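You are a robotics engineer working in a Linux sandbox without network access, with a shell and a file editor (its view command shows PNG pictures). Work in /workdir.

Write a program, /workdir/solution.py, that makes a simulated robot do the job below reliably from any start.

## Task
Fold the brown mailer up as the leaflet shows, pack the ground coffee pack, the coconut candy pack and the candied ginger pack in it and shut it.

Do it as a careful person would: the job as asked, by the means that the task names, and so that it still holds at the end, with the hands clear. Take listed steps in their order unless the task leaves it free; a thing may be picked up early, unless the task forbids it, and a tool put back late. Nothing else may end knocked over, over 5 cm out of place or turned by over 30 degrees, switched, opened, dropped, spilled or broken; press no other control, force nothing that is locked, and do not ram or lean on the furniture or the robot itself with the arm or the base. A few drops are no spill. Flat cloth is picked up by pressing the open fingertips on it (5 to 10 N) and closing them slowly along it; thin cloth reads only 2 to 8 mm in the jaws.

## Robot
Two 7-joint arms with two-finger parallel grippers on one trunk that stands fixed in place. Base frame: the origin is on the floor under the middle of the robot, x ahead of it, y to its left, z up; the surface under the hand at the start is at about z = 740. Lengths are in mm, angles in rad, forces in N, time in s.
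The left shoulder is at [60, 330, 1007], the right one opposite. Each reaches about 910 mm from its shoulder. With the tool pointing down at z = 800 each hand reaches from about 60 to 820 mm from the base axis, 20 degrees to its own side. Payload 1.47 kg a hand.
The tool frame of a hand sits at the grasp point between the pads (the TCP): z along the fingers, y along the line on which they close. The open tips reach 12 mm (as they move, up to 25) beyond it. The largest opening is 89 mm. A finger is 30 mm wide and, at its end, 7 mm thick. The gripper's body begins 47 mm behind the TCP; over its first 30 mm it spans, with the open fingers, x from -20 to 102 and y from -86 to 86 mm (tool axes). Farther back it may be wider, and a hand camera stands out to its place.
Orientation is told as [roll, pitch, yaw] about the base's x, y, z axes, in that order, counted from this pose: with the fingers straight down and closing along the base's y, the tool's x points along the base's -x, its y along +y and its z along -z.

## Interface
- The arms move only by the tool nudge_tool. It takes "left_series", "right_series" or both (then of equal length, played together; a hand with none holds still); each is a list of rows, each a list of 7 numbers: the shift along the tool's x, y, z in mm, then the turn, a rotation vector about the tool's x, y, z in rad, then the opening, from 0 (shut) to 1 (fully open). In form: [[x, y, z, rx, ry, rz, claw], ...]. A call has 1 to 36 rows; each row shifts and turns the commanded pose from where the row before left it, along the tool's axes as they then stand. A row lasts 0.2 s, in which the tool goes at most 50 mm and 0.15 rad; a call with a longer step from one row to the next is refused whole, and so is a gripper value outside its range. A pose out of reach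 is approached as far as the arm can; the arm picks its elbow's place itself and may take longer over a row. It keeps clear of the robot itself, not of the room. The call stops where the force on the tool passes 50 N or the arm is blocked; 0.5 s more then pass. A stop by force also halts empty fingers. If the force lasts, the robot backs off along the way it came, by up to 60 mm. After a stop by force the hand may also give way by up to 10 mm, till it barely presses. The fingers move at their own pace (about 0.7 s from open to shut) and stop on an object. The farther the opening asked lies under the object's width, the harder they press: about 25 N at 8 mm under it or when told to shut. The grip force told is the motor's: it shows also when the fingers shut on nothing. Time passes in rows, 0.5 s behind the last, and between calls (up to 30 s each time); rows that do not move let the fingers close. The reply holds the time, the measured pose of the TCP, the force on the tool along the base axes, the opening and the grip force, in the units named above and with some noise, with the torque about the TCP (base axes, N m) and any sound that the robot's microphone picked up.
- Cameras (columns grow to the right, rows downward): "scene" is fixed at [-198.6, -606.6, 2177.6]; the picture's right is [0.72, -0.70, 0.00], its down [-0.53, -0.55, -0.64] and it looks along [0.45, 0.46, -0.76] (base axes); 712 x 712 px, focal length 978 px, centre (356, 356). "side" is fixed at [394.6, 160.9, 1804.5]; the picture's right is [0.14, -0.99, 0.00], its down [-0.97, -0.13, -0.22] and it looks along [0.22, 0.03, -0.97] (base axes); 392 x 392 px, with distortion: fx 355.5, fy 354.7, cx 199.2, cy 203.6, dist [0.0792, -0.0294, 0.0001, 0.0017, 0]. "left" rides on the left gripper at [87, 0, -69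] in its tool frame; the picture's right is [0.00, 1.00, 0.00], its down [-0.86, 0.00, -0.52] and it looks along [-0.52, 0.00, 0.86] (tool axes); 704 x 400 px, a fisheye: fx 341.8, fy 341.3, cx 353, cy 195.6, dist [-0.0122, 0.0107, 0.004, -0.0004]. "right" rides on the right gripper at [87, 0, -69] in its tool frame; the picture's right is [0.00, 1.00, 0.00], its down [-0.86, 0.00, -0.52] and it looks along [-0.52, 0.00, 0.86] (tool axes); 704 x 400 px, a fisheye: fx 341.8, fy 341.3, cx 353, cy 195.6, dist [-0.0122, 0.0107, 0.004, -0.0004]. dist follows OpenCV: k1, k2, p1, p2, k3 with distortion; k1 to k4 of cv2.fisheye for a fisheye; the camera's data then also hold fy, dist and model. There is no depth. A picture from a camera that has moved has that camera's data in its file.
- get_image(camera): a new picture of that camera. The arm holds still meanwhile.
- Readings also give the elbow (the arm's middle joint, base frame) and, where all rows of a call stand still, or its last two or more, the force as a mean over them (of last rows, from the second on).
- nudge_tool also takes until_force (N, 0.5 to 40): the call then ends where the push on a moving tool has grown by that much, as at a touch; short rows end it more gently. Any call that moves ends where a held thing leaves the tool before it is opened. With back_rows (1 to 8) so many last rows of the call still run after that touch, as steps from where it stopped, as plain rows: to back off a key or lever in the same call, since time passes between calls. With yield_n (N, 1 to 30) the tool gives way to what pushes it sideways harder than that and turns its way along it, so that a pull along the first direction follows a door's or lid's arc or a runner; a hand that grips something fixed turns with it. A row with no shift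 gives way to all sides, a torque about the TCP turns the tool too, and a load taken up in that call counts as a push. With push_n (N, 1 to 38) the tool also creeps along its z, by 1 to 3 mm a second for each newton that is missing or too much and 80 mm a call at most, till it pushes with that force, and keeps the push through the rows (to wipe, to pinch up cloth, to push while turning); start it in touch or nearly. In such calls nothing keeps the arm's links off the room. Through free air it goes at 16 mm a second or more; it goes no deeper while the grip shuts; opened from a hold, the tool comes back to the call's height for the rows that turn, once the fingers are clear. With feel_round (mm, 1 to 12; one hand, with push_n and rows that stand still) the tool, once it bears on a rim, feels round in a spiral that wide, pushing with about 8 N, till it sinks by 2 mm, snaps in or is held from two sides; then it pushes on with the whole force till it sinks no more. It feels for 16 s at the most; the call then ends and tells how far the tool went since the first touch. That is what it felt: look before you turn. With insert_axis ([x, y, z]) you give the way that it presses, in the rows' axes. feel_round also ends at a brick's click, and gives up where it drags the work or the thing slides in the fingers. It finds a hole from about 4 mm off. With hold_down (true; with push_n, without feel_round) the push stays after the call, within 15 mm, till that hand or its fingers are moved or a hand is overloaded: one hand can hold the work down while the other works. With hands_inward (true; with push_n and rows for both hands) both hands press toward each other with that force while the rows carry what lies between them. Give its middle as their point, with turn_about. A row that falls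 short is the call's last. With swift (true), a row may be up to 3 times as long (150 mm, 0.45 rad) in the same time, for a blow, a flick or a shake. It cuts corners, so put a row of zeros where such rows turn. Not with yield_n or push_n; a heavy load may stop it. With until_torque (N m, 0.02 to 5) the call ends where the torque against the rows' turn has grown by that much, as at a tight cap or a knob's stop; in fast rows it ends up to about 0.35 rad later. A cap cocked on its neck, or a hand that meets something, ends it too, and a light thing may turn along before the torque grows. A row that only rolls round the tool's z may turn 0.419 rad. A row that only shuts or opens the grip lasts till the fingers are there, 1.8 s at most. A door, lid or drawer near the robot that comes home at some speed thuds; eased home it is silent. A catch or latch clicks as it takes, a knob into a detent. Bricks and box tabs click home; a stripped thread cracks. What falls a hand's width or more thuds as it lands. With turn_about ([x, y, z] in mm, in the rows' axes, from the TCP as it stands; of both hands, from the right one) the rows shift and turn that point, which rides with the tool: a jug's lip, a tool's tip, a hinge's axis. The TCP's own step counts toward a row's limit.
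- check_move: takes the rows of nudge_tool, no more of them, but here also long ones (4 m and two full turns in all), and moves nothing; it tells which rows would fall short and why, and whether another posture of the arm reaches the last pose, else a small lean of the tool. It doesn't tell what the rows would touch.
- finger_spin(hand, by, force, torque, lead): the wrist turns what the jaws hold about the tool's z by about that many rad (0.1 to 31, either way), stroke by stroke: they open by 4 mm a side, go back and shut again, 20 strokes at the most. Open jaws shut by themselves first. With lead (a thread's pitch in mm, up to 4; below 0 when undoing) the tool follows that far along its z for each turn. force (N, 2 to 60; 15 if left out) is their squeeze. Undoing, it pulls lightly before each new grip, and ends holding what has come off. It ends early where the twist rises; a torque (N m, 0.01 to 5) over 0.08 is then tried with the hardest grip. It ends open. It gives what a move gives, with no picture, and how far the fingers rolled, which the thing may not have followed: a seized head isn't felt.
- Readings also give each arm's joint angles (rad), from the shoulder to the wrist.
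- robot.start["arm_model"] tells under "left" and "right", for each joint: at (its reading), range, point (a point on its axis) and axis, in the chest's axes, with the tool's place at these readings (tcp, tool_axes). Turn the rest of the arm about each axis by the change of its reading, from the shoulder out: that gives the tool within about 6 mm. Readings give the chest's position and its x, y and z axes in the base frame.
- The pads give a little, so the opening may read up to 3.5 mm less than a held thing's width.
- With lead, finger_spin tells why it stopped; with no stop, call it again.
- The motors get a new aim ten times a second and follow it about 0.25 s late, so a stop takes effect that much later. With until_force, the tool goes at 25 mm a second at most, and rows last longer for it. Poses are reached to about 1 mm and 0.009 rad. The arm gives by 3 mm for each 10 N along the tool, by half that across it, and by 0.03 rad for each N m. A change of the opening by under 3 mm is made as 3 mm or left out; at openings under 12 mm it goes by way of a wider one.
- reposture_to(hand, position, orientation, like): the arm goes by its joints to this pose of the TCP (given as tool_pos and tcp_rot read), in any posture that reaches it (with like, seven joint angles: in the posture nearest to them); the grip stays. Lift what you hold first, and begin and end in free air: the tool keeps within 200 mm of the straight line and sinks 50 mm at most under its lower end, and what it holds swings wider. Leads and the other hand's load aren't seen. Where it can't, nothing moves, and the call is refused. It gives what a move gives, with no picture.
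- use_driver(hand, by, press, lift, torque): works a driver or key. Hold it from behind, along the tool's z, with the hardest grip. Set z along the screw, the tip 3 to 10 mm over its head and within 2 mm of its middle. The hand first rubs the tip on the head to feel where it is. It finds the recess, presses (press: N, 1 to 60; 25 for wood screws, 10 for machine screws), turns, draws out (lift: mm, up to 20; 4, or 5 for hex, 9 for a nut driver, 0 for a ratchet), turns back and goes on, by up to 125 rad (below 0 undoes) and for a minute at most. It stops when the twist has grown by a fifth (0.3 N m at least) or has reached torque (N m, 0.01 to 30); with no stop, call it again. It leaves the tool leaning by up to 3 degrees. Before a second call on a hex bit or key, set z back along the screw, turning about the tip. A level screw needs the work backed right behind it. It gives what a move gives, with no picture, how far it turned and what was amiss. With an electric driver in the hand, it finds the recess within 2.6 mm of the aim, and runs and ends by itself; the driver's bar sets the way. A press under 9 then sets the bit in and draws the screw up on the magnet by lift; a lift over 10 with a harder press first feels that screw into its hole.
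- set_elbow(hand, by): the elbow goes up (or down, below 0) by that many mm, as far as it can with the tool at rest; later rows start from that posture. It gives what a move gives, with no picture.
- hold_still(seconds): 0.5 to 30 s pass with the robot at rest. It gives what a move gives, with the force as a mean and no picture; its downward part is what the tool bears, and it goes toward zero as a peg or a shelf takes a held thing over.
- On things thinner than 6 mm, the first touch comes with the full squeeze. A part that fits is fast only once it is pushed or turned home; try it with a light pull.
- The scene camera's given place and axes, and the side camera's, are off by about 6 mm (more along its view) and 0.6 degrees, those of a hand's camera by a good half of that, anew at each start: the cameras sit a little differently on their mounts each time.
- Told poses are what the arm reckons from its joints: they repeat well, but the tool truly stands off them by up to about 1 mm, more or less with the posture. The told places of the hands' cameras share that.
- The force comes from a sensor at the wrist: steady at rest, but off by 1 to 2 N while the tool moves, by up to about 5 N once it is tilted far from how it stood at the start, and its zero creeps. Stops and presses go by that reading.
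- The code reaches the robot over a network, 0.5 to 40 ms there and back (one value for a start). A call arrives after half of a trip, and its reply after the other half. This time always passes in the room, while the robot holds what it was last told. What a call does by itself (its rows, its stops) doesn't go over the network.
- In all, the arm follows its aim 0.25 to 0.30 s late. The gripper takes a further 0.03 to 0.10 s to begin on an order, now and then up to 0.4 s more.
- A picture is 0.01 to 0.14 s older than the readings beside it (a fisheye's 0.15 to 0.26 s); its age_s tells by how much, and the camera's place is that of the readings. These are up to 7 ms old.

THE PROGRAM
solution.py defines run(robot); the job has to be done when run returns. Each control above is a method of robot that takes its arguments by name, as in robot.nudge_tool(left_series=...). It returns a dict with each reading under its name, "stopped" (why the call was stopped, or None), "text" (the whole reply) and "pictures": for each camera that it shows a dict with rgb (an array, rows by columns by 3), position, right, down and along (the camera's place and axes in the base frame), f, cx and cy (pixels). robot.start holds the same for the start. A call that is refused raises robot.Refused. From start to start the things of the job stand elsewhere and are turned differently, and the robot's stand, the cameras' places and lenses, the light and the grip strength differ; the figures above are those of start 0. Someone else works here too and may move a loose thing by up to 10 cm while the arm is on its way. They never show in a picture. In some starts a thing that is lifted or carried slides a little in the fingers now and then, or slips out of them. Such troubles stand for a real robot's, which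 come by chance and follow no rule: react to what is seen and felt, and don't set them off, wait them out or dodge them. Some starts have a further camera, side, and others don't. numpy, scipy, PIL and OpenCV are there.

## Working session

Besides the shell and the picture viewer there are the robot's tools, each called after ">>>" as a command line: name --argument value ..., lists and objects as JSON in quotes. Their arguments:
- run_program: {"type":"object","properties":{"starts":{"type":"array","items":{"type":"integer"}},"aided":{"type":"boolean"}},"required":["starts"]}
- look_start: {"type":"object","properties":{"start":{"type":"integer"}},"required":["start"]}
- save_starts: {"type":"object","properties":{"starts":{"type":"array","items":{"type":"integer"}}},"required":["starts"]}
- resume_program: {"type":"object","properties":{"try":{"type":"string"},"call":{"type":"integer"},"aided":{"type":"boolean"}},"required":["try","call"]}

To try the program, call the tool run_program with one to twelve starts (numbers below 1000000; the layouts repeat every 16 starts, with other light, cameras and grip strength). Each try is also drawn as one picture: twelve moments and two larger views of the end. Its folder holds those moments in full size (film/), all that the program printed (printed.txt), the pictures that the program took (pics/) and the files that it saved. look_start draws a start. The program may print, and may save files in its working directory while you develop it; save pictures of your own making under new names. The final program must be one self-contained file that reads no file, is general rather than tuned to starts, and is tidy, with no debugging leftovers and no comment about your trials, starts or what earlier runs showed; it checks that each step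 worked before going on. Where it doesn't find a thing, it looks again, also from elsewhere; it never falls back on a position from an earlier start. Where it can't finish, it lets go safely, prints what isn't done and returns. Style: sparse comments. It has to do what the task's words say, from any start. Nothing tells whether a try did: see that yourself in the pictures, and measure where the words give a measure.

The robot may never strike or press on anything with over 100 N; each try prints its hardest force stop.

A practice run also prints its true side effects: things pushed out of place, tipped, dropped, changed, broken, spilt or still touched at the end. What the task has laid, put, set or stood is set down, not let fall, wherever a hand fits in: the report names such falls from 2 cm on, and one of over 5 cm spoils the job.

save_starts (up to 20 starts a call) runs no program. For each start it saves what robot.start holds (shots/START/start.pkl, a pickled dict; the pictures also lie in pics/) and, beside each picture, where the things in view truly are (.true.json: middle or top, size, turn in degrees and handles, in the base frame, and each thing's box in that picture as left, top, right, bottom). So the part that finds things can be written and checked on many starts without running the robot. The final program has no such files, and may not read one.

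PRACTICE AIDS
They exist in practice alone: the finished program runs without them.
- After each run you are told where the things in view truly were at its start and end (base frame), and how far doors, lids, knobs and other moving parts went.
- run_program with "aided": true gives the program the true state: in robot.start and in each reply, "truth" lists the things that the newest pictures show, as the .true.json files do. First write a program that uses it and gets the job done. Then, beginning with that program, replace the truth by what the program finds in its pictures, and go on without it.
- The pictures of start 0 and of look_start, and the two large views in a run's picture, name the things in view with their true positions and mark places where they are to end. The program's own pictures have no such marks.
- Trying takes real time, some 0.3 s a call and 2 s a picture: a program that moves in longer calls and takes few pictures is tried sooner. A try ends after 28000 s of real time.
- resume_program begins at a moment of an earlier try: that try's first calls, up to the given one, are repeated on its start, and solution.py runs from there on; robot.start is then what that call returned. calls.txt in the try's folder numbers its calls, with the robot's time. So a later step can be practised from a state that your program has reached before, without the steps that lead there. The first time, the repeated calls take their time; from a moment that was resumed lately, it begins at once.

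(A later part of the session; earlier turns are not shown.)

>>> run_program --starts '[16,17,18,19,20,21,24,26,27,28,30,31]' --aided true

```text
start 16: the program ran to its end; ended at 1191 s after 674 calls; force stops 2, the hardest at 55 N; side effects: sh box on the floor; sh box back is still touched; picture: runs/056_start16/film.png
truly, at the start (base frame, mm): brown mailer middle [550.0, 61.0, 741.0], turned -67.0 degrees; ground coffee pack middle [597.0, 452.0, 751.0], turned 20.0 degrees; brown mailer inside top [553.0, 63.0, 743.0], turned -67.0 degrees; coconut candy pack middle [620.0, -225.0, 751.0], turned -167.0 degrees; candied ginger pack middle [812.0, -37.0, 751.0], turned 159.0 degrees; brown mailer left front ear middle [431.0, 143.0, 741.0], turned to -0.0 degrees (shut 90.0, open 0.0); brown mailer left inner wall middle [476.0, 235.0, 741.0], turned to 0.0 degrees (shut 90.0, open 0.0); brown mailer left wall top middle [487.0, 208.0, 741.0], turned to -0.0 degrees (shut 90.0, open 0.0); brown mailer left outer wall middle [499.0, 181.0, 741.0], turned to -0.0 degrees (shut 90.0, open 0.0); brown mailer right front ear middle [527.0, -81.0, 741.0], turned to -0.0 degrees (shut 90.0, open 0.0); brown mailer left back ear middle [572.0, 203.0, 741.0], turned to 0.0 degrees (shut 90.0, open 0.0); brown mailer front wall middle [478.0, 31.0, 741.0], turned to 0.0 degrees (shut 90.0, open 0.0); brown mailer right outer wall middle [601.0, -59.0, 741.0], turned to -0.0 degrees (shut 90.0, open 0.0); brown mailer right wall top middle [612.0, -86.0, 741.0], turned to 0.0 degrees (shut 90.0, open 0.0); brown mailer right inner wall middle [624.0, -113.0, 741.0], turned to 0.0 degrees (shut 90.0, open 0.0); brown mailer back wall middle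 [622.0, 92.0, 741.0], turned to -0.0 degrees (shut 90.0, open 0.0)
truly, at the end (base frame, mm): brown mailer middle [247.0, -60.0, 104.0], turned -31.0 degrees; ground coffee pack middle [280.0, 38.0, 54.0], turned -30.0 degrees; brown mailer inside top [246.0, -58.0, 100.0], turned -31.0 degrees; coconut candy pack middle [357.0, -25.0, 41.0], turned -73.0 degrees; candied ginger pack middle [338.0, 18.0, 36.0], turned 106.0 degrees
truly, parts that move: brown mailer left front ear turns from 90 (shut) to 0 (open) degrees: -0 at the start, -11.8 to 160.7 on the way, 89.4 at the end; brown mailer left inner wall turns from 90 (shut) to 0 (open) degrees: 0 at the start, 0 to 111.2 on the way, 84.4 at the end; brown mailer left wall top turns from 90 (shut) to 0 (open) degrees: -0 at the start, -0.2 to 98.6 on the way, 94.8 at the end; brown mailer left outer wall turns from 90 (shut) to 0 (open) degrees: -0 at the start, -0.1 to 90.5 on the way, 89.5 at the end; brown mailer right front ear turns from 90 (shut) to 0 (open) degrees: -0 at the start, -11.8 to 160.7 on the way, 89.4 at the end; brown mailer left back ear turns from 90 (shut) to 0 (open) degrees: 0 at the start, -10.1 to 154.7 on the way, 89.4 at the end; brown mailer front wall turns from 90 (shut) to 0 (open) degrees: 0 at the start, 0 to 140.3 on the way, 89.7 at the end; brown mailer right outer wall turns from 90 (shut) to 0 (open) degrees: -0 at the start, -0 to 90.5 on the way, 89.5 at the end
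Trying to shut the lid: stopped in row 10 (right hand): the force on the tool passed its limit at 53 N (the readings are from after the stop); the commanded pose is now the measured one
Trying to shut the lid: stopped in row 9 (right hand): the force on the tool passed its limit at 55 N (the readings are from after the stop); the commanded pose is now the measured one
Trying to shut the lid: left hand out of reach, approached as far as the arm can: row 9 (row 9: the arm would meet the robot's body; short by 27.0 mm and 0.052 rad)
Not done: shut the lid

start 17: the program ran to its end; ended at 1121 s after 651 calls; force stops 0; side effects: none; picture: runs/056_start17/film.png
truly, at the start (base frame, mm): brown mailer middle [334.0, -13.0, 741.0], turned -78.0 degrees; ground coffee pack middle [422.0, 334.0, 751.0], turned 89.0 degrees; brown mailer inside top [338.0, -12.0, 743.0], turned -78.0 degrees; coconut candy pack middle [641.0, -224.0, 751.0], turned 40.0 degrees; candied ginger pack middle [380.0, -297.0, 751.0], turned -35.0 degrees; brown mailer left lid wing middle [463.0, 128.0, 741.0], turned to 0.0 degrees (shut 90.0, open 0.0); brown mailer right inner wall middle [373.0, -198.0, 741.0], turned to 0.0 degrees (shut 90.0, open 0.0); brown mailer left back ear middle [384.0, 123.0, 741.0], turned to 0.0 degrees (shut 90.0, open 0.0); brown mailer right wall top middle [367.0, -169.0, 741.0], turned to 0.0 degrees (shut 90.0, open 0.0); brown mailer lid middle [485.0, 19.0, 741.0], turned to -0.0 degrees (shut 90.0, open 0.0); brown mailer right outer wall middle [361.0, -140.0, 741.0], turned to -0.0 degrees (shut 90.0, open 0.0); brown mailer right back ear middle [435.0, -117.0, 741.0], turned to 0.0 degrees (shut 90.0, open 0.0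); brown mailer left outer wall middle [307.0, 114.0, 741.0], turned to -0.0 degrees (shut 90.0, open 0.0); brown mailer left wall top middle [301.0, 144.0, 741.0], turned to 0.0 degrees (shut 90.0, open 0.0); brown mailer back wall middle [411.0, 3.0, 741.0], turned to -0.0 degrees (shut 90.0, open 0.0); brown mailer left inner wall middle [295.0, 172.0, 741.0], turned to 0.0 degrees (shut 90.0, open 0.0)
truly, at the end (base frame, mm): brown mailer middle [493.0, 1.0, 741.0], turned -88.0 degrees; ground coffee pack middle [494.0, 58.0, 754.0], turned -89.0 degrees; brown mailer inside top [497.0, 1.0, 743.0], turned -88.0 degrees; coconut candy pack middle [500.0, -54.0, 754.0], turned 92.0 degrees; candied ginger pack middle [498.0, 0.0, 754.0], turned 92.0 degrees; brown mailer right lid wing middle [526.0, -94.0, 844.0], turned to 78.1 degrees (shut 90.0, open 0.0); brown mailer left lid wing middle [520.0, 91.0, 844.0], turned to 98.3 degrees (shut 90.0, open 0.0); brown mailer tuck flap middle [516.0, 1.0, 894.0], turned to 87.3 degrees (shut 90.0, open 0.0); brown mailer right wall top middle [496.0, -99.0, 794.0], turned to 93.3 degrees (shut 90.0, open 0.0); brown mailer left wall top middle [490.0, 101.0, 795.0], turned to 90.1 degrees (shut 90.0, open 0.0); brown mailer right front ear middle [466.0, -100.0, 767.0], turned to 89.4 degrees (shut 90.0, open 0.0); brown mailer left front ear middle [460.0, 100.0, 767.0], turned to 89.4 degrees (shut 90.0, open 0.0); brown mailer right outer wall middle [496.0, -103.0, 768.0], turned to 89.5 degrees (shut 90.0, open 0.0); brown mailer lid middle [541.0, 2.0, 844.0], turned to 1.5 degrees (shut 90.0, open 0.0); brown mailer left outer wall middle [490.0, 104.0, 768.0], turned to 89.5 degrees (shut 90.0, open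 0.0); brown mailer right inner wall middle [496.0, -96.0, 768.0], turned to 85.9 degrees (shut 90.0, open 0.0)
truly, parts that move: brown mailer left lid wing turns from 90 (shut) to 0 (open) degrees: 0 at the start, 0 to 171.9 on the way, 98.3 at the end; brown mailer right inner wall turns from 90 (shut) to 0 (open) degrees: 0 at the start, 0 to 109.9 on the way, 85.9 at the end; brown mailer left back ear turns from 90 (shut) to 0 (open) degrees: 0 at the start, -11.6 to 154.7 on the way, 89.4 at the end; brown mailer right wall top turns from 90 (shut) to 0 (open) degrees: 0 at the start, -0.1 to 99.1 on the way, 93.3 at the end; brown mailer lid turns from 90 (shut) to 0 (open) degrees: -0 at the start, -11.7 to 10.9 on the way, 1.5 at the end; brown mailer right outer wall turns from 90 (shut) to 0 (open) degrees: -0 at the start, -0 to 90.5 on the way, 89.5 at the end; brown mailer right back ear turns from 90 (shut) to 0 (open) degrees: 0 at the start, -1.2 to 154.4 on the way, 89.4 at the end; brown mailer left outer wall turns from 90 (shut) to 0 (open) degrees: -0 at the start, -0 to 90.5 on the way, 89.5 at the end
Trying to put the coconut pack in: the coconut pack slipped
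Trying to crease the tuck flap: the tuck stands at 43 degrees only
Trying to crease the tuck flap: the tuck stands at 38 degrees only
Trying to crease the tuck flap: the tuck stands at 30 degrees only
Not done: crease the tuck flap, shut the lid

start 18: the program ran to its end; ended at 1137 s after 630 calls; force stops 0; side effects: none; picture: runs/056_start18/film.png
truly, at the start (base frame, mm): brown mailer middle [614.0, 119.0, 741.0], turned -80.0 degrees; ground coffee pack middle [720.0, 360.0, 751.0], turned 70.0 degrees; brown mailer inside top [618.0, 120.0, 743.0], turned -80.0 degrees; coconut candy pack middle [668.0, -252.0, 751.0], turned 176.0 degrees; candied ginger pack middle [650.0, -348.0, 751.0], turned -26.0 degrees; brown mailer left front ear middle [517.0, 226.0, 741.0], turned to -0.0 degrees (shut 90.0, open 0.0); brown mailer front wall middle [538.0, 105.0, 741.0], turned to 0.0 degrees (shut 90.0, open 0.0); brown mailer left outer wall middle [591.0, 247.0, 741.0], turned to -0.0 degrees (shut 90.0, open 0.0); brown mailer left wall top middle [586.0, 276.0, 741.0], turned to -0.0 degrees (shut 90.0, open 0.0); brown mailer left inner wall middle [581.0, 305.0, 741.0], turned to 0.0 degrees (shut 90.0, open 0.0); brown mailer right front ear middle [561.0, -15.0, 741.0], turned to -0.0 degrees (shut 90.0, open 0.0); brown mailer left back ear middle [668.0, 253.0, 741.0], turned to 0.0 degrees (shut 90.0, open 0.0); brown mailer back wall middle [691.0, 133.0, 741.0], turned to -0.0 degrees (shut 90.0, open 0.0); brown mailer right inner wall middle [648.0, -67.0, 741.0], turned to 0.0 degrees (shut 90.0, open 0.0); brown mailer right wall top middle [643.0, -39.0, 741.0], turned to 0.0 degrees (shut 90.0, open 0.0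); brown mailer right outer wall middle [638.0, -9.0, 741.0], turned to -0.0 degrees (shut 90.0, open 0.0)
truly, at the end (base frame, mm): brown mailer middle [491.0, 3.0, 741.0], turned -91.0 degrees; ground coffee pack middle [494.0, 59.0, 754.0], turned -90.0 degrees; brown mailer inside top [495.0, 3.0, 743.0], turned -91.0 degrees; coconut candy pack middle [496.0, -57.0, 754.0], turned -90.0 degrees; candied ginger pack middle [496.0, 1.0, 754.0], turned 89.0 degrees; brown mailer right wall top middle [489.0, -97.0, 794.0], turned to 92.2 degrees (shut 90.0, open 0.0); brown mailer left wall top middle [492.0, 104.0, 794.0], turned to 94.8 degrees (shut 90.0, open 0.0); brown mailer right front ear middle [460.0, -96.0, 767.0], turned to 89.4 degrees (shut 90.0, open 0.0); brown mailer left front ear middle [462.0, 104.0, 767.0], turned to 89.4 degrees (shut 90.0, open 0.0); brown mailer right outer wall middle [489.0, -100.0, 768.0], turned to 89.5 degrees (shut 90.0, open 0.0); brown mailer right lid wing middle [490.0, -86.0, 773.0], turned to 99.0 degrees (shut 90.0, open 0.0); brown mailer right inner wall middle [489.0, -93.0, 769.0], turned to 87.0 degrees (shut 90.0, open 0.0); brown mailer left outer wall middle [492.0, 107.0, 768.0], turned to 89.5 degrees (shut 90.0, open 0.0); brown mailer left lid wing middle [492.0, 91.0, 774.0], turned to 102.3 degrees (shut 90.0, open 0.0); brown mailer left inner wall middle [492.0, 100.0, 768.0], turned to 84.4 degrees (shut 90.0, open 0.0); brown mailer right back ear middle [518.0, -97.0, 766.0], turned to 89.4 degrees (shut 90.0, open 0.0)
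truly, parts that move: brown mailer left front ear turns from 90 (shut) to 0 (open) degrees: -0 at the start, -7 to 157.7 on the way, 89.4 at the end; brown mailer front wall turns from 90 (shut) to 0 (open) degrees: 0 at the start, 0 to 138 on the way, 89.2 at the end; brown mailer left outer wall turns from 90 (shut) to 0 (open) degrees: -0 at the start, -0.1 to 90.5 on the way, 89.5 at the end; brown mailer left wall top turns from 90 (shut) to 0 (open) degrees: -0 at the start, -0.2 to 98.6 on the way, 94.8 at the end; brown mailer left inner wall turns from 90 (shut) to 0 (open) degrees: 0 at the start, 0 to 111 on the way, 84.4 at the end; brown mailer right front ear turns from 90 (shut) to 0 (open) degrees: -0 at the start, -7 to 157 on the way, 89.4 at the end; brown mailer left back ear turns from 90 (shut) to 0 (open) degrees: 0 at the start, -10 to 154.9 on the way, 89.4 at the end; brown mailer back wall turns from 90 (shut) to 0 (open) degrees: -0 at the start, -0 to 140.8 on the way, 91.2 at the end
Trying to fold the left wing: the left wing stands at 77 degrees only
The mailer is packed and shut.

start 19: the program ran to its end; ended at 1210 s after 679 calls; force stops 0; side effects: none; picture: runs/056_start19/film.png
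truly, at the start (base frame, mm): brown mailer middle [579.0, -25.0, 741.0], turned -100.0 degrees; ground coffee pack middle [772.0, 155.0, 751.0], turned 94.0 degrees; brown mailer inside top [583.0, -25.0, 743.0], turned -100.0 degrees; coconut candy pack middle [681.0, -295.0, 751.0], turned 81.0 degrees; candied ginger pack middle [760.0, -416.0, 751.0], turned -57.0 degrees; brown mailer right inner wall middle [545.0, -211.0, 741.0], turned to 0.0 degrees (shut 90.0, open 0.0); brown mailer right wall top middle [550.0, -182.0, 741.0], turned to 0.0 degrees (shut 90.0, open 0.0); brown mailer right outer wall middle [555.0, -153.0, 741.0], turned to -0.0 degrees (shut 90.0, open 0.0); brown mailer right front ear middle [481.0, -131.0, 741.0], turned to -0.0 degrees (shut 90.0, open 0.0); brown mailer left front ear middle [525.0, 109.0, 741.0], turned to -0.0 degrees (shut 90.0, open 0.0); brown mailer right back ear middle [632.0, -159.0, 741.0], turned to 0.0 degrees (shut 90.0, open 0.0); brown mailer front wall middle [502.0, -11.0, 741.0], turned to 0.0 degrees (shut 90.0, open 0.0); brown mailer left outer wall middle [602.0, 103.0, 741.0], turned to -0.0 degrees (shut 90.0, open 0.0); brown mailer left wall top middle [607.0, 133.0, 741.0], turned to -0.0 degrees (shut 90.0, open 0.0); brown mailer right lid wing middle [712.0, -162.0, 741.0], turned to 0.0 degrees (shut 90.0, open 0.0); brown mailer left inner wall middle [612.0, 161.0, 741.0], turned to 0.0 degrees (shut 90.0, open 0.0)
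truly, at the end (base frame, mm): brown mailer middle [539.0, -1.0, 741.0], turned -93.0 degrees; ground coffee pack middle [548.0, 55.0, 754.0], turned -93.0 degrees; brown mailer inside top [543.0, -2.0, 743.0], turned -93.0 degrees; coconut candy pack middle [539.0, -56.0, 754.0], turned -94.0 degrees; candied ginger pack middle [544.0, -1.0, 754.0], turned -94.0 degrees; brown mailer right wall top middle [534.0, -101.0, 794.0], turned to 93.4 degrees (shut 90.0, open 0.0); brown mailer left wall top middle [545.0, 99.0, 794.0], turned to 91.2 degrees (shut 90.0, open 0.0); brown mailer right front ear middle [504.0, -100.0, 767.0], turned to 89.4 degrees (shut 90.0, open 0.0); brown mailer left front ear middle [516.0, 100.0, 767.0], turned to 89.4 degrees (shut 90.0, open 0.0); brown mailer right lid wing middle [533.0, -94.0, 777.0], turned to 88.7 degrees (shut 90.0, open 0.0); brown mailer right outer wall middle [533.0, -105.0, 768.0], turned to 89.5 degrees (shut 90.0, open 0.0); brown mailer right inner wall middle [534.0, -98.0, 768.0], turned to 85.8 degrees (shut 90.0, open 0.0); brown mailer left lid wing middle [544.0, 91.0, 777.0], turned to 89.6 degrees (shut 90.0, open 0.0); brown mailer left outer wall middle [545.0, 102.0, 768.0], turned to 89.5 degrees (shut 90.0, open 0.0); brown mailer left inner wall middle [545.0, 95.0, 769.0], turned to 88.0 degrees (shut 90.0, open 0.0); brown mailer right back ear middle [562.0, -103.0, 766.0], turned to 89.4 degrees (shut 90.0, open 0.0)
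truly, parts that move: brown mailer right inner wall turns from 90 (shut) to 0 (open) degrees: 0 at the start, 0 to 110.3 on the way, 85.8 at the end; brown mailer right wall top turns from 90 (shut) to 0 (open) degrees: 0 at the start, 0 to 98.9 on the way, 93.4 at the end; brown mailer right outer wall turns from 90 (shut) to 0 (open) degrees: -0 at the start, -0 to 90.5 on the way, 89.5 at the end; brown mailer right front ear turns from 90 (shut) to 0 (open) degrees: -0 at the start, -9.3 to 157.8 on the way, 89.4 at the end; brown mailer left front ear turns from 90 (shut) to 0 (open) degrees: -0 at the start, -9.3 to 159.6 on the way, 89.4 at the end; brown mailer right back ear turns from 90 (shut) to 0 (open) degrees: 0 at the start, -1.2 to 152 on the way, 89.4 at the end; brown mailer front wall turns from 90 (shut) to 0 (open) degrees: 0 at the start, 0 to 139.1 on the way, 89.1 at the end; brown mailer left outer wall turns from 90 (shut) to 0 (open) degrees: -0 at the start, -0 to 90.5 on the way, 89.5 at the end
Trying to put the ginger pack in: the ginger pack slipped
Trying to put the ginger pack in: the ginger pack slipped
The mailer is packed and shut.

start 20: the program ran to its end; ended at 1089 s after 614 calls; force stops 0; side effects: none; picture: runs/056_start20/film.png
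truly, at the start (base frame, mm): brown mailer middle [544.0, 13.0, 741.0], turned -63.0 degrees; ground coffee pack middle [581.0, 308.0, 751.0], turned 102.0 degrees; brown mailer inside top [548.0, 14.0, 743.0], turned -63.0 degrees; coconut candy pack middle [591.0, -294.0, 751.0], turned -63.0 degrees; candied ginger pack middle [718.0, -229.0, 751.0], turned -77.0 degrees; brown mailer right inner wall middle [629.0, -156.0, 741.0], turned to 0.0 degrees (shut 90.0, open 0.0); brown mailer right wall top middle [616.0, -130.0, 741.0], turned to 0.0 degrees (shut 90.0, open 0.0); brown mailer right front ear middle [530.0, -131.0, 741.0], turned to -0.0 degrees (shut 90.0, open 0.0); brown mailer right outer wall middle [602.0, -104.0, 741.0], turned to -0.0 degrees (shut 90.0, open 0.0); brown mailer left inner wall middle [460.0, 182.0, 741.0], turned to 0.0 degrees (shut 90.0, open 0.0); brown mailer left wall top middle [473.0, 156.0, 741.0], turned to 0.0 degrees (shut 90.0, open 0.0); brown mailer left outer wall middle [486.0, 129.0, 741.0], turned to -0.0 degrees (shut 90.0, open 0.0); brown mailer left front ear middle [421.0, 88.0, 741.0], turned to -0.0 degrees (shut 90.0, open 0.0); brown mailer left back ear middle [558.0, 156.0, 741.0], turned to 0.0 degrees (shut 90.0, open 0.0); brown mailer right back ear middle [667.0, -62.0, 741.0], turned to 0.0 degrees (shut 90.0, open 0.0); brown mailer left lid wing middle [633.0, 181.0, 741.0], turned to 0.0 degrees (shut 90.0, open 0.0)
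truly, at the end (base frame, mm): brown mailer middle [490.0, 4.0, 741.0], turned -91.0 degrees; ground coffee pack middle [497.0, 63.0, 754.0], turned -91.0 degrees; brown mailer inside top [494.0, 4.0, 743.0], turned -91.0 degrees; coconut candy pack middle [496.0, -51.0, 754.0], turned 90.0 degrees; candied ginger pack middle [496.0, 4.0, 754.0], turned 89.0 degrees; brown mailer right wall top middle [489.0, -96.0, 794.0], turned to 93.0 degrees (shut 90.0, open 0.0); brown mailer left wall top middle [492.0, 104.0, 795.0], turned to 90.3 degrees (shut 90.0, open 0.0); brown mailer right front ear middle [460.0, -96.0, 767.0], turned to 89.4 degrees (shut 90.0, open 0.0); brown mailer left front ear middle [462.0, 104.0, 767.0], turned to 89.4 degrees (shut 90.0, open 0.0); brown mailer right lid wing middle [490.0, -87.0, 773.0], turned to 92.7 degrees (shut 90.0, open 0.0); brown mailer right outer wall middle [489.0, -100.0, 768.0], turned to 89.5 degrees (shut 90.0, open 0.0); brown mailer right inner wall middle [489.0, -92.0, 768.0], turned to 86.2 degrees (shut 90.0, open 0.0); brown mailer left outer wall middle [492.0, 108.0, 768.0], turned to 89.5 degrees (shut 90.0, open 0.0); brown mailer left lid wing middle [492.0, 93.0, 773.0], turned to 97.8 degrees (shut 90.0, open 0.0); brown mailer left inner wall middle [492.0, 100.0, 769.0], turned to 88.9 degrees (shut 90.0, open 0.0); brown mailer right back ear middle [518.0, -97.0, 766.0], turned to 89.4 degrees (shut 90.0, open 0.0)
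truly, parts that move: brown mailer right inner wall turns from 90 (shut) to 0 (open) degrees: 0 at the start, 0 to 109.8 on the way, 86.2 at the end; brown mailer right wall top turns from 90 (shut) to 0 (open) degrees: 0 at the start, 0 to 99 on the way, 93 at the end; brown mailer right front ear turns from 90 (shut) to 0 (open) degrees: -0 at the start, -10.7 to 160.3 on the way, 89.4 at the end; brown mailer right outer wall turns from 90 (shut) to 0 (open) degrees: -0 at the start, -0 to 90.5 on the way, 89.5 at the end; brown mailer left inner wall turns from 90 (shut) to 0 (open) degrees: 0 at the start, 0 to 110.9 on the way, 88.9 at the end; brown mailer left wall top turns from 90 (shut) to 0 (open) degrees: 0 at the start, -0.2 to 98.8 on the way, 90.3 at the end; brown mailer left outer wall turns from 90 (shut) to 0 (open) degrees: -0 at the start, -0 to 90.5 on the way, 89.5 at the end; brown mailer left front ear turns from 90 (shut) to 0 (open) degrees: -0 at the start, -10.7 to 156.9 on the way, 89.4 at the end
Trying to put the ginger pack in: the ginger pack slipped
The mailer is packed and shut.

start 21: the program ran to its end; ended at 1276 s after 735 calls; force stops 0; side effects: sh box on the floor; sh coffee on the floor; sh candy on the floor; sh ginger on the floor; picture: runs/056_start21/film.png
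truly, at the start (base frame, mm): brown mailer middle [612.0, 123.0, 741.0], turned 13.0 degrees; ground coffee pack middle [626.0, 475.0, 751.0], turned -90.0 degrees; brown mailer inside top [611.0, 127.0, 743.0], turned 13.0 degrees; coconut candy pack middle [710.0, -220.0, 751.0], turned 70.0 degrees; candied ginger pack middle [638.0, -69.0, 751.0], turned -73.0 degrees; brown mailer left lid wing middle [469.0, 249.0, 741.0], turned to 0.0 degrees (shut 90.0, open 0.0); brown mailer left back ear middle [476.0, 170.0, 741.0], turned to 0.0 degrees (shut 90.0, open 0.0); brown mailer left inner wall middle [428.0, 81.0, 741.0], turned to -0.0 degrees (shut 90.0, open 0.0); brown mailer left wall top middle [456.0, 87.0, 741.0], turned to -0.0 degrees (shut 90.0, open 0.0); brown mailer left outer wall middle [486.0, 94.0, 741.0], turned to -0.0 degrees (shut 90.0, open 0.0); brown mailer lid middle [577.0, 274.0, 741.0], turned to -0.0 degrees (shut 90.0, open 0.0); brown mailer back wall middle [594.0, 200.0, 741.0], turned to -0.0 degrees (shut 90.0, open 0.0); brown mailer tuck flap middle [561.0, 345.0, 741.0], turned to -0.0 degrees (shut 90.0, open 0.0); brown mailer left front ear middle [510.0, 21.0, 741.0], turned to -0.0 degrees (shut 90.0, open 0.0); brown mailer front wall middle [630.0, 48.0, 741.0], turned to 0.0 degrees (shut 90.0, open 0.0); brown mailer right lid wing middle [685.0, 300.0, 741.0], turned to 0.0 degrees (shut 90.0, open 0.0)
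truly, at the end (base frame, mm): brown mailer middle [397.0, -190.0, 111.0], turned 52.0 degrees; ground coffee pack middle [278.0, -215.0, 26.0], turned -72.0 degrees; brown mailer inside top [399.0, -193.0, 111.0], turned 52.0 degrees; coconut candy pack middle [333.0, -242.0, 11.0], turned -52.0 degrees; candied ginger pack middle [304.0, -167.0, 11.0], turned 179.0 degrees
truly, parts that move: brown mailer left lid wing turns from 90 (shut) to 0 (open) degrees: 0 at the start, 0 to 171.5 on the way, 86.6 at the end; brown mailer left back ear turns from 90 (shut) to 0 (open) degrees: 0 at the start, -7.6 to 152.8 on the way, 89.4 at the end; brown mailer left inner wall turns from 90 (shut) to 0 (open) degrees: -0 at the start, -0 to 109.8 on the way, 88.9 at the end; brown mailer left wall top turns from 90 (shut) to 0 (open) degrees: -0 at the start, -0.2 to 98.6 on the way, 90.3 at the end; brown mailer left outer wall turns from 90 (shut) to 0 (open) degrees: -0 at the start, -0 to 90.5 on the way, 89.5 at the end; brown mailer lid turns from 90 (shut) to 0 (open) degrees: -0 at the start, -12.1 to 6.4 on the way, -5.2 at the end; brown mailer back wall turns from 90 (shut) to 0 (open) degrees: -0 at the start, -0 to 139.7 on the way, 89.5 at the end; brown mailer tuck flap turns from 90 (shut) to 0 (open) degrees: -0 at the start, -0 to 108.7 on the way, 92.6 at the end
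Trying to set the ginger pack aside: the ginger pack slipped
Trying to shut the lid: the lid stands at 0 degrees only
Trying to shut the lid: left hand out of reach, approached as far as the arm can: row 12 (row 12: the arm would meet the other arm; short by 30.0 mm and 0.07 rad)
Trying to shut the lid: left hand out of reach, approached as far as the arm can: row 12 (row 12: the arm would meet the other arm; short by 30.0 mm and 0.07 rad)
Not done: shut the lid

start 24: the program ran to its end; ended at 675 s after 401 calls; force stops 0; side effects: none; picture: runs/056_start24/film.png
truly, at the start (base frame, mm): brown mailer middle [604.0, -128.0, 741.0], turned -128.0 degrees; ground coffee pack middle [624.0, 220.0, 751.0], turned -49.0 degrees; brown mailer inside top [607.0, -130.0, 743.0], turned -128.0 degrees; coconut candy pack middle [612.0, -357.0, 751.0], turned 166.0 degrees; candied ginger pack middle [645.0, -490.0, 751.0], turned -43.0 degrees; brown mailer right inner wall middle [489.0, -277.0, 741.0], turned to 0.0 degrees (shut 90.0, open 0.0); brown mailer right wall top middle [506.0, -255.0, 741.0], turned to 0.0 degrees (shut 90.0, open 0.0); brown mailer right outer wall middle [525.0, -231.0, 741.0], turned to -0.0 degrees (shut 90.0, open 0.0); brown mailer right back ear middle [590.0, -272.0, 741.0], turned to 0.0 degrees (shut 90.0, open 0.0); brown mailer right lid wing middle [659.0, -311.0, 741.0], turned to 0.0 degrees (shut 90.0, open 0.0); brown mailer right front ear middle [469.0, -178.0, 741.0], turned to -0.0 degrees (shut 90.0, open 0.0); brown mailer front wall middle [543.0, -80.0, 741.0], turned to 0.0 degrees (shut 90.0, open 0.0); brown mailer left front ear middle [618.0, 16.0, 741.0], turned to -0.0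 degrees (shut 90.0, open 0.0); brown mailer back wall middle [666.0, -176.0, 741.0], turned to -0.0 degrees (shut 90.0, open 0.0); brown mailer lid middle [726.0, -222.0, 741.0], turned to -0.0 degrees (shut 90.0, open 0.0); brown mailer tuck flap middle [784.0, -267.0, 741.0], turned to -0.0 degrees (shut 90.0, open 0.0)
truly, at the end (base frame, mm): brown mailer middle [496.0, 2.0, 741.0], turned -90.0 degrees; ground coffee pack middle [499.0, 421.0, 751.0], turned -48.0 degrees; brown mailer inside top [500.0, 2.0, 743.0], turned -90.0 degrees; coconut candy pack middle [499.0, -461.0, 751.0], turned 165.0 degrees; candied ginger pack middle [645.0, -490.0, 751.0], turned -43.0 degrees; brown mailer tuck flap middle [572.0, 1.0, 915.0], turned to 0.0 degrees (shut 90.0, open 0.0); brown mailer right lid wing middle [561.0, -110.0, 844.0], turned to 1.3 degrees (shut 90.0, open 0.0); brown mailer lid middle [562.0, 1.0, 843.0], turned to 0.6 degrees (shut 90.0, open 0.0); brown mailer right front ear middle [462.0, -99.0, 769.0], turned to 88.2 degrees (shut 90.0, open 0.0); brown mailer right back ear middle [528.0, -100.0, 770.0], turned to 86.7 degrees (shut 90.0, open 0.0); brown mailer front wall middle [441.0, 2.0, 768.0], turned to 82.0 degrees (shut 90.0, open 0.0); brown mailer right outer wall middle [495.0, -128.0, 742.0], turned to 0.4 degrees (shut 90.0, open 0.0); brown mailer back wall middle [551.0, 1.0, 768.0], turned to 81.5 degrees (shut 90.0, open 0.0); brown mailer left lid wing middle [563.0, 112.0, 844.0], turned to 0.1 degrees (shut 90.0, open 0.0); brown mailer right wall top middle [495.0, -158.0, 742.0], turned to 0.1 degrees (shut 90.0, open 0.0); brown mailer right inner wall middle [494.0, -187.0, 742.0], turned to 0.1 degrees (shut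 90.0, open 0.0)
truly, parts that move: brown mailer right inner wall turns from 90 (shut) to 0 (open) degrees: 0 at the start, 0 to 0.1 on the way, 0.1 at the end; brown mailer right wall top turns from 90 (shut) to 0 (open) degrees: 0 at the start, 0 to 0.2 on the way, 0.1 at the end; brown mailer right outer wall turns from 90 (shut) to 0 (open) degrees: -0 at the start, -0 to 1.9 on the way, 0.4 at the end; brown mailer right back ear turns from 90 (shut) to 0 (open) degrees: 0 at the start, -1.1 to 154.6 on the way, 86.7 at the end; brown mailer right lid wing turns from 90 (shut) to 0 (open) degrees: 0 at the start, 0 to 4.5 on the way, 1.3 at the end; brown mailer right front ear turns from 90 (shut) to 0 (open) degrees: -0 at the start, -9.4 to 159 on the way, 88.2 at the end; brown mailer front wall turns from 90 (shut) to 0 (open) degrees: 0 at the start, 0 to 139.2 on the way, 82 at the end; brown mailer left front ear turns from 90 (shut) to 0 (open) degrees: -0 at the start, -9.4 to 159.9 on the way, 88.7 at the end
Trying to fold the left side: stopped in row 8 (left hand): the arm was blocked (forearm on something outside); the commanded pose is now the measured one
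Trying to fold the left side: stopped in row 8 (left hand): the arm was blocked (forearm on something outside); the commanded pose is now the measured one
Trying to fold the left side: stopped in row 9 (left hand): the arm was blocked (forearm on something outside); the commanded pose is now the measured one
Not done: fold the left side, fold the right side, set the mailer straight, put the coffee pack in, put the coconut pack in, put the ginger pack in, fold the left wing, fold the right wing, crease the tuck flap, shut the lid

start 26: the program ran to its end; ended at 1155 s after 697 calls; force stops 0; side effects: none; picture: runs/056_start26/film.png
truly, at the start (base frame, mm): brown mailer middle [675.0, 28.0, 741.0], turned 63.0 degrees; ground coffee pack middle [558.0, 272.0, 751.0], turned 116.0 degrees; brown mailer inside top [671.0, 30.0, 743.0], turned 63.0 degrees; coconut candy pack middle [557.0, -300.0, 751.0], turned 85.0 degrees; candied ginger pack middle [822.0, -378.0, 751.0], turned 47.0 degrees; brown mailer tuck flap middle [473.0, 132.0, 741.0], turned to -0.0 degrees (shut 90.0, open 0.0); brown mailer lid middle [537.0, 99.0, 741.0], turned to -0.0 degrees (shut 90.0, open 0.0); brown mailer right lid wing middle [587.0, 198.0, 741.0], turned to 0.0 degrees (shut 90.0, open 0.0); brown mailer left lid wing middle [486.0, 1.0, 741.0], turned to 0.0 degrees (shut 90.0, open 0.0); brown mailer left inner wall middle [588.0, -139.0, 741.0], turned to 0.0 degrees (shut 90.0, open 0.0); brown mailer back wall middle [605.0, 64.0, 741.0], turned to -0.0 degrees (shut 90.0, open 0.0); brown mailer left wall top middle [602.0, -114.0, 741.0], turned to 0.0 degrees (shut 90.0, open 0.0); brown mailer right back ear middle [662.0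, 172.0, 741.0], turned to 0.0 degrees (shut 90.0, open 0.0); brown mailer left outer wall middle [615.0, -87.0, 741.0], turned to -0.0 degrees (shut 90.0, open 0.0); brown mailer left front ear middle [687.0, -115.0, 741.0], turned to -0.0 degrees (shut 90.0, open 0.0); brown mailer left back ear middle [551.0, -45.0, 741.0], turned to 0.0 degrees (shut 90.0, open 0.0)
truly, at the end (base frame, mm): brown mailer middle [541.0, -9.0, 741.0], turned -89.0 degrees; ground coffee pack middle [546.0, 49.0, 754.0], turned 91.0 degrees; brown mailer inside top [545.0, -9.0, 743.0], turned -89.0 degrees; coconut candy pack middle [546.0, -64.0, 754.0], turned -89.0 degrees; candied ginger pack middle [546.0, -9.0, 754.0], turned 91.0 degrees; brown mailer left lid wing middle [573.0, 84.0, 845.0], turned to 86.6 degrees (shut 90.0, open 0.0); brown mailer tuck flap middle [572.0, -9.0, 904.0], turned to 63.2 degrees (shut 90.0, open 0.0); brown mailer left wall top middle [540.0, 91.0, 795.0], turned to 90.3 degrees (shut 90.0, open 0.0); brown mailer left outer wall middle [540.0, 94.0, 768.0], turned to 89.5 degrees (shut 90.0, open 0.0); brown mailer left inner wall middle [540.0, 87.0, 769.0], turned to 89.0 degrees (shut 90.0, open 0.0); brown mailer left front ear middle [511.0, 91.0, 766.0], turned to 89.4 degrees (shut 90.0, open 0.0); brown mailer left back ear middle [570.0, 91.0, 767.0], turned to 89.4 degrees (shut 90.0, open 0.0); brown mailer lid middle [593.0, -9.0, 844.0], turned to 0.8 degrees (shut 90.0, open 0.0); brown mailer right lid wing middle [575.0, -102.0, 845.0], turned to 87.0 degrees (shut 90.0, open 0.0); brown mailer right wall top middle [542.0, -109.0, 794.0], turned to 93.1 degrees (shut 90.0, open 0.0); brown mailer front wall middle [490.0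, -10.0, 768.0], turned to 90.4 degrees (shut 90.0, open 0.0)
truly, parts that move: brown mailer tuck flap turns from 90 (shut) to 0 (open) degrees: -0 at the start, -0 to 108.2 on the way, 63.2 at the end; brown mailer lid turns from 90 (shut) to 0 (open) degrees: -0 at the start, -12.9 to 6.5 on the way, 0.8 at the end; brown mailer right lid wing turns from 90 (shut) to 0 (open) degrees: 0 at the start, 0 to 172 on the way, 87 at the end; brown mailer left lid wing turns from 90 (shut) to 0 (open) degrees: 0 at the start, 0 to 172 on the way, 86.6 at the end; brown mailer left inner wall turns from 90 (shut) to 0 (open) degrees: 0 at the start, 0 to 110.8 on the way, 89 at the end; brown mailer back wall turns from 90 (shut) to 0 (open) degrees: -0 at the start, -0 to 139.7 on the way, 89.7 at the end; brown mailer left wall top turns from 90 (shut) to 0 (open) degrees: 0 at the start, -0.2 to 97 on the way, 90.3 at the end; brown mailer right back ear turns from 90 (shut) to 0 (open) degrees: 0 at the start, -1.3 to 155.2 on the way, 89.4 at the end
Trying to shut the lid: nothing bears under the fingers
Trying to shut the lid: nothing bears under the fingers
Trying to shut the lid: nothing bears under the fingers
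Not done: shut the lid

start 27: the program ran to its end; ended at 392 s after 246 calls; force stops 0; side effects: none; picture: runs/056_start27/film.png
truly, at the start (base frame, mm): brown mailer middle [552.0, 119.0, 741.0], turned -135.0 degrees; ground coffee pack middle [494.0, 332.0, 751.0], turned -118.0 degrees; brown mailer inside top [555.0, 116.0, 743.0], turned -135.0 degrees; coconut candy pack middle [538.0, -194.0, 751.0], turned 68.0 degrees; candied ginger pack middle [682.0, -264.0, 751.0], turned 18.0 degrees; brown mailer front wall middle [496.0, 173.0, 741.0], turned to 0.0 degrees (shut 90.0, open 0.0); brown mailer left front ear middle [583.0, 260.0, 741.0], turned to -0.0 degrees (shut 90.0, open 0.0); brown mailer right front ear middle [411.0, 85.0, 741.0], turned to -0.0 degrees (shut 90.0, open 0.0); brown mailer left outer wall middle [643.0, 212.0, 741.0], turned to -0.0 degrees (shut 90.0, open 0.0); brown mailer right inner wall middle [419.0, -16.0, 741.0], turned to 0.0 degrees (shut 90.0, open 0.0); brown mailer right back ear middle [521.0, -22.0, 741.0], turned to 0.0 degrees (shut 90.0, open 0.0); brown mailer right wall top middle [440.0, 5.0, 741.0], turned to 0.0 degrees (shut 90.0, open 0.0); brown mailer left wall top middle [664.0, 233.0, 741.0], turned to -0.0 degrees (shut 90.0, open 0.0); brown mailer right lid wing middle [585.0, -69.0, 741.0], turned to 0.0 degrees (shut 90.0, open 0.0); brown mailer right outer wall middle [461.0, 26.0, 741.0], turned to -0.0 degrees (shut 90.0, open 0.0); brown mailer back wall middle [608.0, 64.0, 741.0], turned to -0.0 degrees (shut 90.0, open 0.0)
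truly, at the end (base frame, mm): brown mailer middle [434.0, 28.0, 741.0], turned -90.0 degrees; ground coffee pack middle [449.0, 420.0, 751.0], turned -117.0 degrees; brown mailer inside top [438.0, 28.0, 743.0], turned -90.0 degrees; coconut candy pack middle [449.0, -419.0, 751.0], turned 68.0 degrees; candied ginger pack middle [549.0, -419.0, 751.0], turned 18.0 degrees; brown mailer tuck flap middle [588.0, 28.0, 884.0], turned to -0.0 degrees (shut 90.0, open 0.0); brown mailer lid middle [546.0, 28.0, 825.0], turned to 0.9 degrees (shut 90.0, open 0.0); brown mailer left lid wing middle [546.0, 139.0, 825.0], turned to 0.1 degrees (shut 90.0, open 0.0); brown mailer back wall middle [501.0, 28.0, 763.0], turned to 53.6 degrees (shut 90.0, open 0.0); brown mailer left back ear middle [500.0, 150.0, 762.0], turned to 0.1 degrees (shut 90.0, open 0.0); brown mailer right lid wing middle [546.0, -83.0, 826.0], turned to 1.4 degrees (shut 90.0, open 0.0); brown mailer right front ear middle [357.0, -94.0, 742.0], turned to 0.0 degrees (shut 90.0, open 0.0); brown mailer left outer wall middle [434.0, 158.0, 742.0], turned to 0.6 degrees (shut 90.0, open 0.0); brown mailer front wall middle [356.0, 28.0, 742.0], turned to 1.2 degrees (shut 90.0, open 0.0); brown mailer left front ear middle [357.0, 150.0, 742.0], turned to 0.0 degrees (shut 90.0, open 0.0); brown mailer left wall top middle [434.0, 188.0, 742.0], turned to 0.1 degrees (shut 90.0, open 0.0)
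truly, parts that move: brown mailer front wall turns from 90 (shut) to 0 (open) degrees: 0 at the start, 0 to 4.6 on the way, 1.2 at the end; brown mailer left front ear turns from 90 (shut) to 0 (open) degrees: -0 at the start, -0 to -0 on the way, 0 at the end; brown mailer right front ear turns from 90 (shut) to 0 (open) degrees: -0 at the start, -0 to -0 on the way, 0 at the end; brown mailer left outer wall turns from 90 (shut) to 0 (open) degrees: -0 at the start, -0 to 2.2 on the way, 0.6 at the end; brown mailer right inner wall turns from 90 (shut) to 0 (open) degrees: 0 at the start, 0 to 0.2 on the way, 0.1 at the end; brown mailer right back ear turns from 90 (shut) to 0 (open) degrees: 0 at the start, 0 to 0 on the way, 0 at the end; brown mailer right wall top turns from 90 (shut) to 0 (open) degrees: 0 at the start, -0.1 to 0 on the way, -0.1 at the end; brown mailer left wall top turns from 90 (shut) to 0 (open) degrees: -0 at the start, -0 to 0.1 on the way, 0.1 at the end
Trying to fold the front wall: right hand out of reach, approached as far as the arm can: row 4 (row 4: the arm would meet the other arm; short by 28.0 mm and 0.07 rad)
Trying to fold the front wall: right hand out of reach, approached as far as the arm can: row 4 (row 4: the arm would meet the other arm; short by 29.0 mm and 0.087 rad)
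Trying to fold the front wall: right hand out of reach, approached as far as the arm can: row 4 (row 4: the arm would meet the other arm; short by 31.0 mm and 0.087 rad)
Not done: fold the front wall, fold the back wall, fold the left ears, fold the right ears, fold the left side, fold the right side, set the mailer straight, put the coffee pack in, put the coconut pack in, put the ginger pack in, fold the left wing, fold the right wing, crease the tuck flap, shut the lid

start 28: the program ran to its end; ended at 1029 s after 572 calls; force stops 0; side effects: none; picture: runs/056_start28/film.png
truly, at the start (base frame, mm): brown mailer middle [518.0, -87.0, 741.0], turned -87.0 degrees; ground coffee pack middle [441.0, 233.0, 751.0], turned 163.0 degrees; brown mailer inside top [522.0, -87.0, 743.0], turned -87.0 degrees; coconut candy pack middle [475.0, -390.0, 751.0], turned -26.0 degrees; candied ginger pack middle [602.0, -340.0, 751.0], turned 120.0 degrees; brown mailer right inner wall middle [529.0, -276.0, 741.0], turned to 0.0 degrees (shut 90.0, open 0.0); brown mailer right front ear middle [449.0, -214.0, 741.0], turned to -0.0 degrees (shut 90.0, open 0.0); brown mailer right wall top middle [527.0, -247.0, 741.0], turned to 0.0 degrees (shut 90.0, open 0.0); brown mailer right outer wall middle [526.0, -217.0, 741.0], turned to -0.0 degrees (shut 90.0, open 0.0); brown mailer left inner wall middle [508.0, 101.0, 741.0], turned to 0.0 degrees (shut 90.0, open 0.0); brown mailer left wall top middle [510.0, 72.0, 741.0], turned to -0.0 degrees (shut 90.0, open 0.0); brown mailer left front ear middle [435.0, 31.0, 741.0], turned to -0.0 degrees (shut 90.0, open 0.0); brown mailer right back ear middle [602.0, -205.0, 741.0], turned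 to 0.0 degrees (shut 90.0, open 0.0); brown mailer left outer wall middle [511.0, 43.0, 741.0], turned to -0.0 degrees (shut 90.0, open 0.0); brown mailer front wall middle [441.0, -92.0, 741.0], turned to 0.0 degrees (shut 90.0, open 0.0); brown mailer left back ear middle [588.0, 39.0, 741.0], turned to 0.0 degrees (shut 90.0, open 0.0)
truly, at the end (base frame, mm): brown mailer middle [488.0, -4.0, 741.0], turned -93.0 degrees; ground coffee pack middle [495.0, 50.0, 754.0], turned 87.0 degrees; brown mailer inside top [492.0, -5.0, 743.0], turned -93.0 degrees; coconut candy pack middle [489.0, -61.0, 754.0], turned 87.0 degrees; candied ginger pack middle [491.0, -7.0, 754.0], turned -93.0 degrees; brown mailer right wall top middle [482.0, -105.0, 794.0], turned to 93.1 degrees (shut 90.0, open 0.0); brown mailer left wall top middle [493.0, 96.0, 794.0], turned to 91.8 degrees (shut 90.0, open 0.0); brown mailer right front ear middle [453.0, -103.0, 767.0], turned to 89.4 degrees (shut 90.0, open 0.0); brown mailer left front ear middle [463.0, 97.0, 767.0], turned to 89.4 degrees (shut 90.0, open 0.0); brown mailer right lid wing middle [483.0, -96.0, 773.0], turned to 90.0 degrees (shut 90.0, open 0.0); brown mailer right outer wall middle [482.0, -108.0, 768.0], turned to 89.5 degrees (shut 90.0, open 0.0); brown mailer right inner wall middle [483.0, -101.0, 768.0], turned to 86.1 degrees (shut 90.0, open 0.0); brown mailer left lid wing middle [493.0, 86.0, 773.0], turned to 93.9 degrees (shut 90.0, open 0.0); brown mailer left outer wall middle [493.0, 99.0, 768.0], turned to 89.5 degrees (shut 90.0, open 0.0); brown mailer left inner wall middle [493.0, 92.0, 769.0], turned to 87.4 degrees (shut 90.0, open 0.0); brown mailer right back ear middle [511.0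, -106.0, 766.0], turned to 89.4 degrees (shut 90.0, open 0.0)
truly, parts that move: brown mailer right inner wall turns from 90 (shut) to 0 (open) degrees: 0 at the start, 0 to 110.4 on the way, 86.1 at the end; brown mailer right front ear turns from 90 (shut) to 0 (open) degrees: -0 at the start, -6.8 to 158.4 on the way, 89.4 at the end; brown mailer right wall top turns from 90 (shut) to 0 (open) degrees: 0 at the start, 0 to 97.9 on the way, 93.1 at the end; brown mailer right outer wall turns from 90 (shut) to 0 (open) degrees: -0 at the start, -0 to 90.5 on the way, 89.5 at the end; brown mailer left inner wall turns from 90 (shut) to 0 (open) degrees: 0 at the start, 0 to 110.7 on the way, 87.4 at the end; brown mailer left wall top turns from 90 (shut) to 0 (open) degrees: -0 at the start, -0.4 to 98.8 on the way, 91.8 at the end; brown mailer left front ear turns from 90 (shut) to 0 (open) degrees: -0 at the start, -6.8 to 162.9 on the way, 89.4 at the end; brown mailer right back ear turns from 90 (shut) to 0 (open) degrees: 0 at the start, -1 to 153.5 on the way, 89.4 at the end
The mailer is packed and shut.

start 30: the program ran to its end; ended at 1156 s after 677 calls; force stops 0; side effects: sh box on the floor; picture: runs/056_start30/film.png
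truly, at the start (base frame, mm): brown mailer middle [459.0, -26.0, 741.0], turned -96.0 degrees; ground coffee pack middle [480.0, 271.0, 751.0], turned 76.0 degrees; brown mailer inside top [463.0, -27.0, 743.0], turned -96.0 degrees; coconut candy pack middle [561.0, -276.0, 751.0], turned -162.0 degrees; candied ginger pack middle [761.0, -184.0, 751.0], turned 12.0 degrees; brown mailer left inner wall middle [477.0, 162.0, 741.0], turned to 0.0 degrees (shut 90.0, open 0.0); brown mailer left wall top middle [475.0, 133.0, 741.0], turned to 0.0 degrees (shut 90.0, open 0.0); brown mailer left front ear middle [395.0, 103.0, 741.0], turned to -0.0 degrees (shut 90.0, open 0.0); brown mailer left outer wall middle [472.0, 103.0, 741.0], turned to -0.0 degrees (shut 90.0, open 0.0); brown mailer left back ear middle [547.0, 88.0, 741.0], turned to 0.0 degrees (shut 90.0, open 0.0); brown mailer right inner wall middle [440.0, -214.0, 741.0], turned to 0.0 degrees (shut 90.0, open 0.0); brown mailer right wall top middle [443.0, -185.0, 741.0], turned to 0.0 degrees (shut 90.0, open 0.0); brown mailer right outer wall middle [446.0, -156.0, 741.0], turned to -0.0 degrees (shut 90.0, open 0.0); brown mailer right front ear middle [371.0, -141.0, 741.0], turned to -0.0 degrees (shut 90.0, open 0.0); brown mailer right back ear middle [523.0, -156.0, 741.0], turned to 0.0 degrees (shut 90.0, open 0.0); brown mailer front wall middle [381.0, -19.0, 741.0], turned to -0.0 degrees (shut 90.0, open 0.0)
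truly, at the end (base frame, mm): brown mailer middle [456.0, -152.0, 53.0], turned 33.0 degrees; ground coffee pack middle [407.0, -46.0, 14.0], turned -38.0 degrees; brown mailer inside top [456.0, -151.0, 49.0], turned 33.0 degrees; coconut candy pack middle [508.0, -103.0, 38.0], turned 33.0 degrees; candied ginger pack middle [454.0, -60.0, 14.0], turned 149.0 degrees
truly, parts that move: brown mailer left inner wall turns from 90 (shut) to 0 (open) degrees: 0 at the start, 0 to 110.8 on the way, 88.6 at the end; brown mailer left wall top turns from 90 (shut) to 0 (open) degrees: 0 at the start, -0.2 to 99.1 on the way, 90.5 at the end; brown mailer left front ear turns from 90 (shut) to 0 (open) degrees: -0 at the start, -10.7 to 159.6 on the way, 89.4 at the end; brown mailer left outer wall turns from 90 (shut) to 0 (open) degrees: -0 at the start, -0 to 90.5 on the way, 89.5 at the end; brown mailer left back ear turns from 90 (shut) to 0 (open) degrees: 0 at the start, -8.7 to 152.9 on the way, 89.4 at the end; brown mailer right inner wall turns from 90 (shut) to 0 (open) degrees: 0 at the start, 0 to 110.4 on the way, 86.2 at the end; brown mailer right wall top turns from 90 (shut) to 0 (open) degrees: 0 at the start, -0.1 to 98.2 on the way, 93 at the end; brown mailer right outer wall turns from 90 (shut) to 0 (open) degrees: -0 at the start, -0 to 90.5 on the way, 89.5 at the end
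Trying to put the ginger pack in: the ginger pack slipped
Trying to shut the lid: the lid stands at 0 degrees only
Trying to shut the lid: left hand out of reach, approached as far as the arm can: row 13 (row 13: the arm would meet the other arm; short by 19.0 mm and 0.052 rad)
Trying to shut the lid: left hand out of reach, approached as far as the arm can: row 14 (row 14: the arm would meet the other arm; short by 31.0 mm and 0.07 rad)
Not done: shut the lid

start 31: the program ran to its end; ended at 1151 s after 665 calls; force stops 0; side effects: none; picture: runs/056_start31/film.png
truly, at the start (base frame, mm): brown mailer middle [633.0, 36.0, 741.0], turned 152.0 degrees; ground coffee pack middle [574.0, 273.0, 751.0], turned 92.0 degrees; brown mailer inside top [632.0, 33.0, 743.0], turned 152.0 degrees; coconut candy pack middle [601.0, -257.0, 751.0], turned 100.0 degrees; candied ginger pack middle [483.0, -292.0, 751.0], turned -99.0 degrees; brown mailer right inner wall middle [466.0, 125.0, 741.0], turned to 0.0 degrees (shut 90.0, open 0.0); brown mailer right wall top middle [492.0, 111.0, 741.0], turned to -0.0 degrees (shut 90.0, open 0.0); brown mailer right outer wall middle [518.0, 97.0, 741.0], turned to -0.0 degrees (shut 90.0, open 0.0); brown mailer right front ear middle [561.0, 161.0, 741.0], turned to -0.0 degrees (shut 90.0, open 0.0); brown mailer right back ear middle [490.0, 26.0, 741.0], turned to 0.0 degrees (shut 90.0, open 0.0); brown mailer tuck flap middle [527.0, -164.0, 741.0], turned to -0.0 degrees (shut 90.0, open 0.0); brown mailer right lid wing middle [463.0, -49.0, 741.0], turned to 0.0 degrees (shut 90.0, open 0.0); brown mailer lid middle [561.0, -100.0, 741.0], turned to -0.0 degrees (shut 90.0, open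 0.0); brown mailer front wall middle [670.0, 105.0, 741.0], turned to 0.0 degrees (shut 90.0, open 0.0); brown mailer back wall middle [597.0, -33.0, 741.0], turned to -0.0 degrees (shut 90.0, open 0.0); brown mailer left lid wing middle [659.0, -153.0, 741.0], turned to 0.0 degrees (shut 90.0, open 0.0)
truly, at the end (base frame, mm): brown mailer middle [487.0, 4.0, 741.0], turned -93.0 degrees; ground coffee pack middle [495.0, 61.0, 754.0], turned -93.0 degrees; brown mailer inside top [491.0, 3.0, 743.0], turned -93.0 degrees; coconut candy pack middle [490.0, -52.0, 754.0], turned -93.0 degrees; candied ginger pack middle [492.0, 2.0, 754.0], turned 87.0 degrees; brown mailer right wall top middle [482.0, -96.0, 794.0], turned to 93.4 degrees (shut 90.0, open 0.0); brown mailer left wall top middle [492.0, 104.0, 794.0], turned to 90.9 degrees (shut 90.0, open 0.0); brown mailer right front ear middle [452.0, -95.0, 767.0], turned to 89.4 degrees (shut 90.0, open 0.0); brown mailer left front ear middle [462.0, 105.0, 767.0], turned to 89.4 degrees (shut 90.0, open 0.0); brown mailer right lid wing middle [482.0, -85.0, 775.0], turned to 99.0 degrees (shut 90.0, open 0.0); brown mailer right outer wall middle [482.0, -100.0, 768.0], turned to 89.5 degrees (shut 90.0, open 0.0); brown mailer right inner wall middle [482.0, -93.0, 768.0], turned to 85.9 degrees (shut 90.0, open 0.0); brown mailer left lid wing middle [491.0, 93.0, 775.0], turned to 98.5 degrees (shut 90.0, open 0.0); brown mailer left outer wall middle [492.0, 107.0, 768.0], turned to 89.5 degrees (shut 90.0, open 0.0); brown mailer left inner wall middle [492.0, 100.0, 769.0], turned to 88.3 degrees (shut 90.0, open 0.0); brown mailer right back ear middle [510.0, -98.0, 766.0], turned to 89.4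 degrees (shut 90.0, open 0.0)
truly, parts that move: brown mailer right inner wall turns from 90 (shut) to 0 (open) degrees: 0 at the start, 0 to 110.3 on the way, 85.9 at the end; brown mailer right wall top turns from 90 (shut) to 0 (open) degrees: -0 at the start, -0 to 98.9 on the way, 93.4 at the end; brown mailer right outer wall turns from 90 (shut) to 0 (open) degrees: -0 at the start, -0 to 90.5 on the way, 89.5 at the end; brown mailer right front ear turns from 90 (shut) to 0 (open) degrees: -0 at the start, -5.7 to 158.5 on the way, 89.4 at the end; brown mailer right back ear turns from 90 (shut) to 0 (open) degrees: 0 at the start, -1.2 to 154.3 on the way, 89.4 at the end; brown mailer tuck flap turns from 90 (shut) to 0 (open) degrees: -0 at the start, -0 to 115.7 on the way, 90.3 at the end; brown mailer right lid wing turns from 90 (shut) to 0 (open) degrees: 0 at the start, 0 to 172 on the way, 99 at the end; brown mailer lid turns from 90 (shut) to 0 (open) degrees: -0 at the start, -12.8 to 89.3 on the way, 89.3 at the end
The mailer is packed and shut.
```

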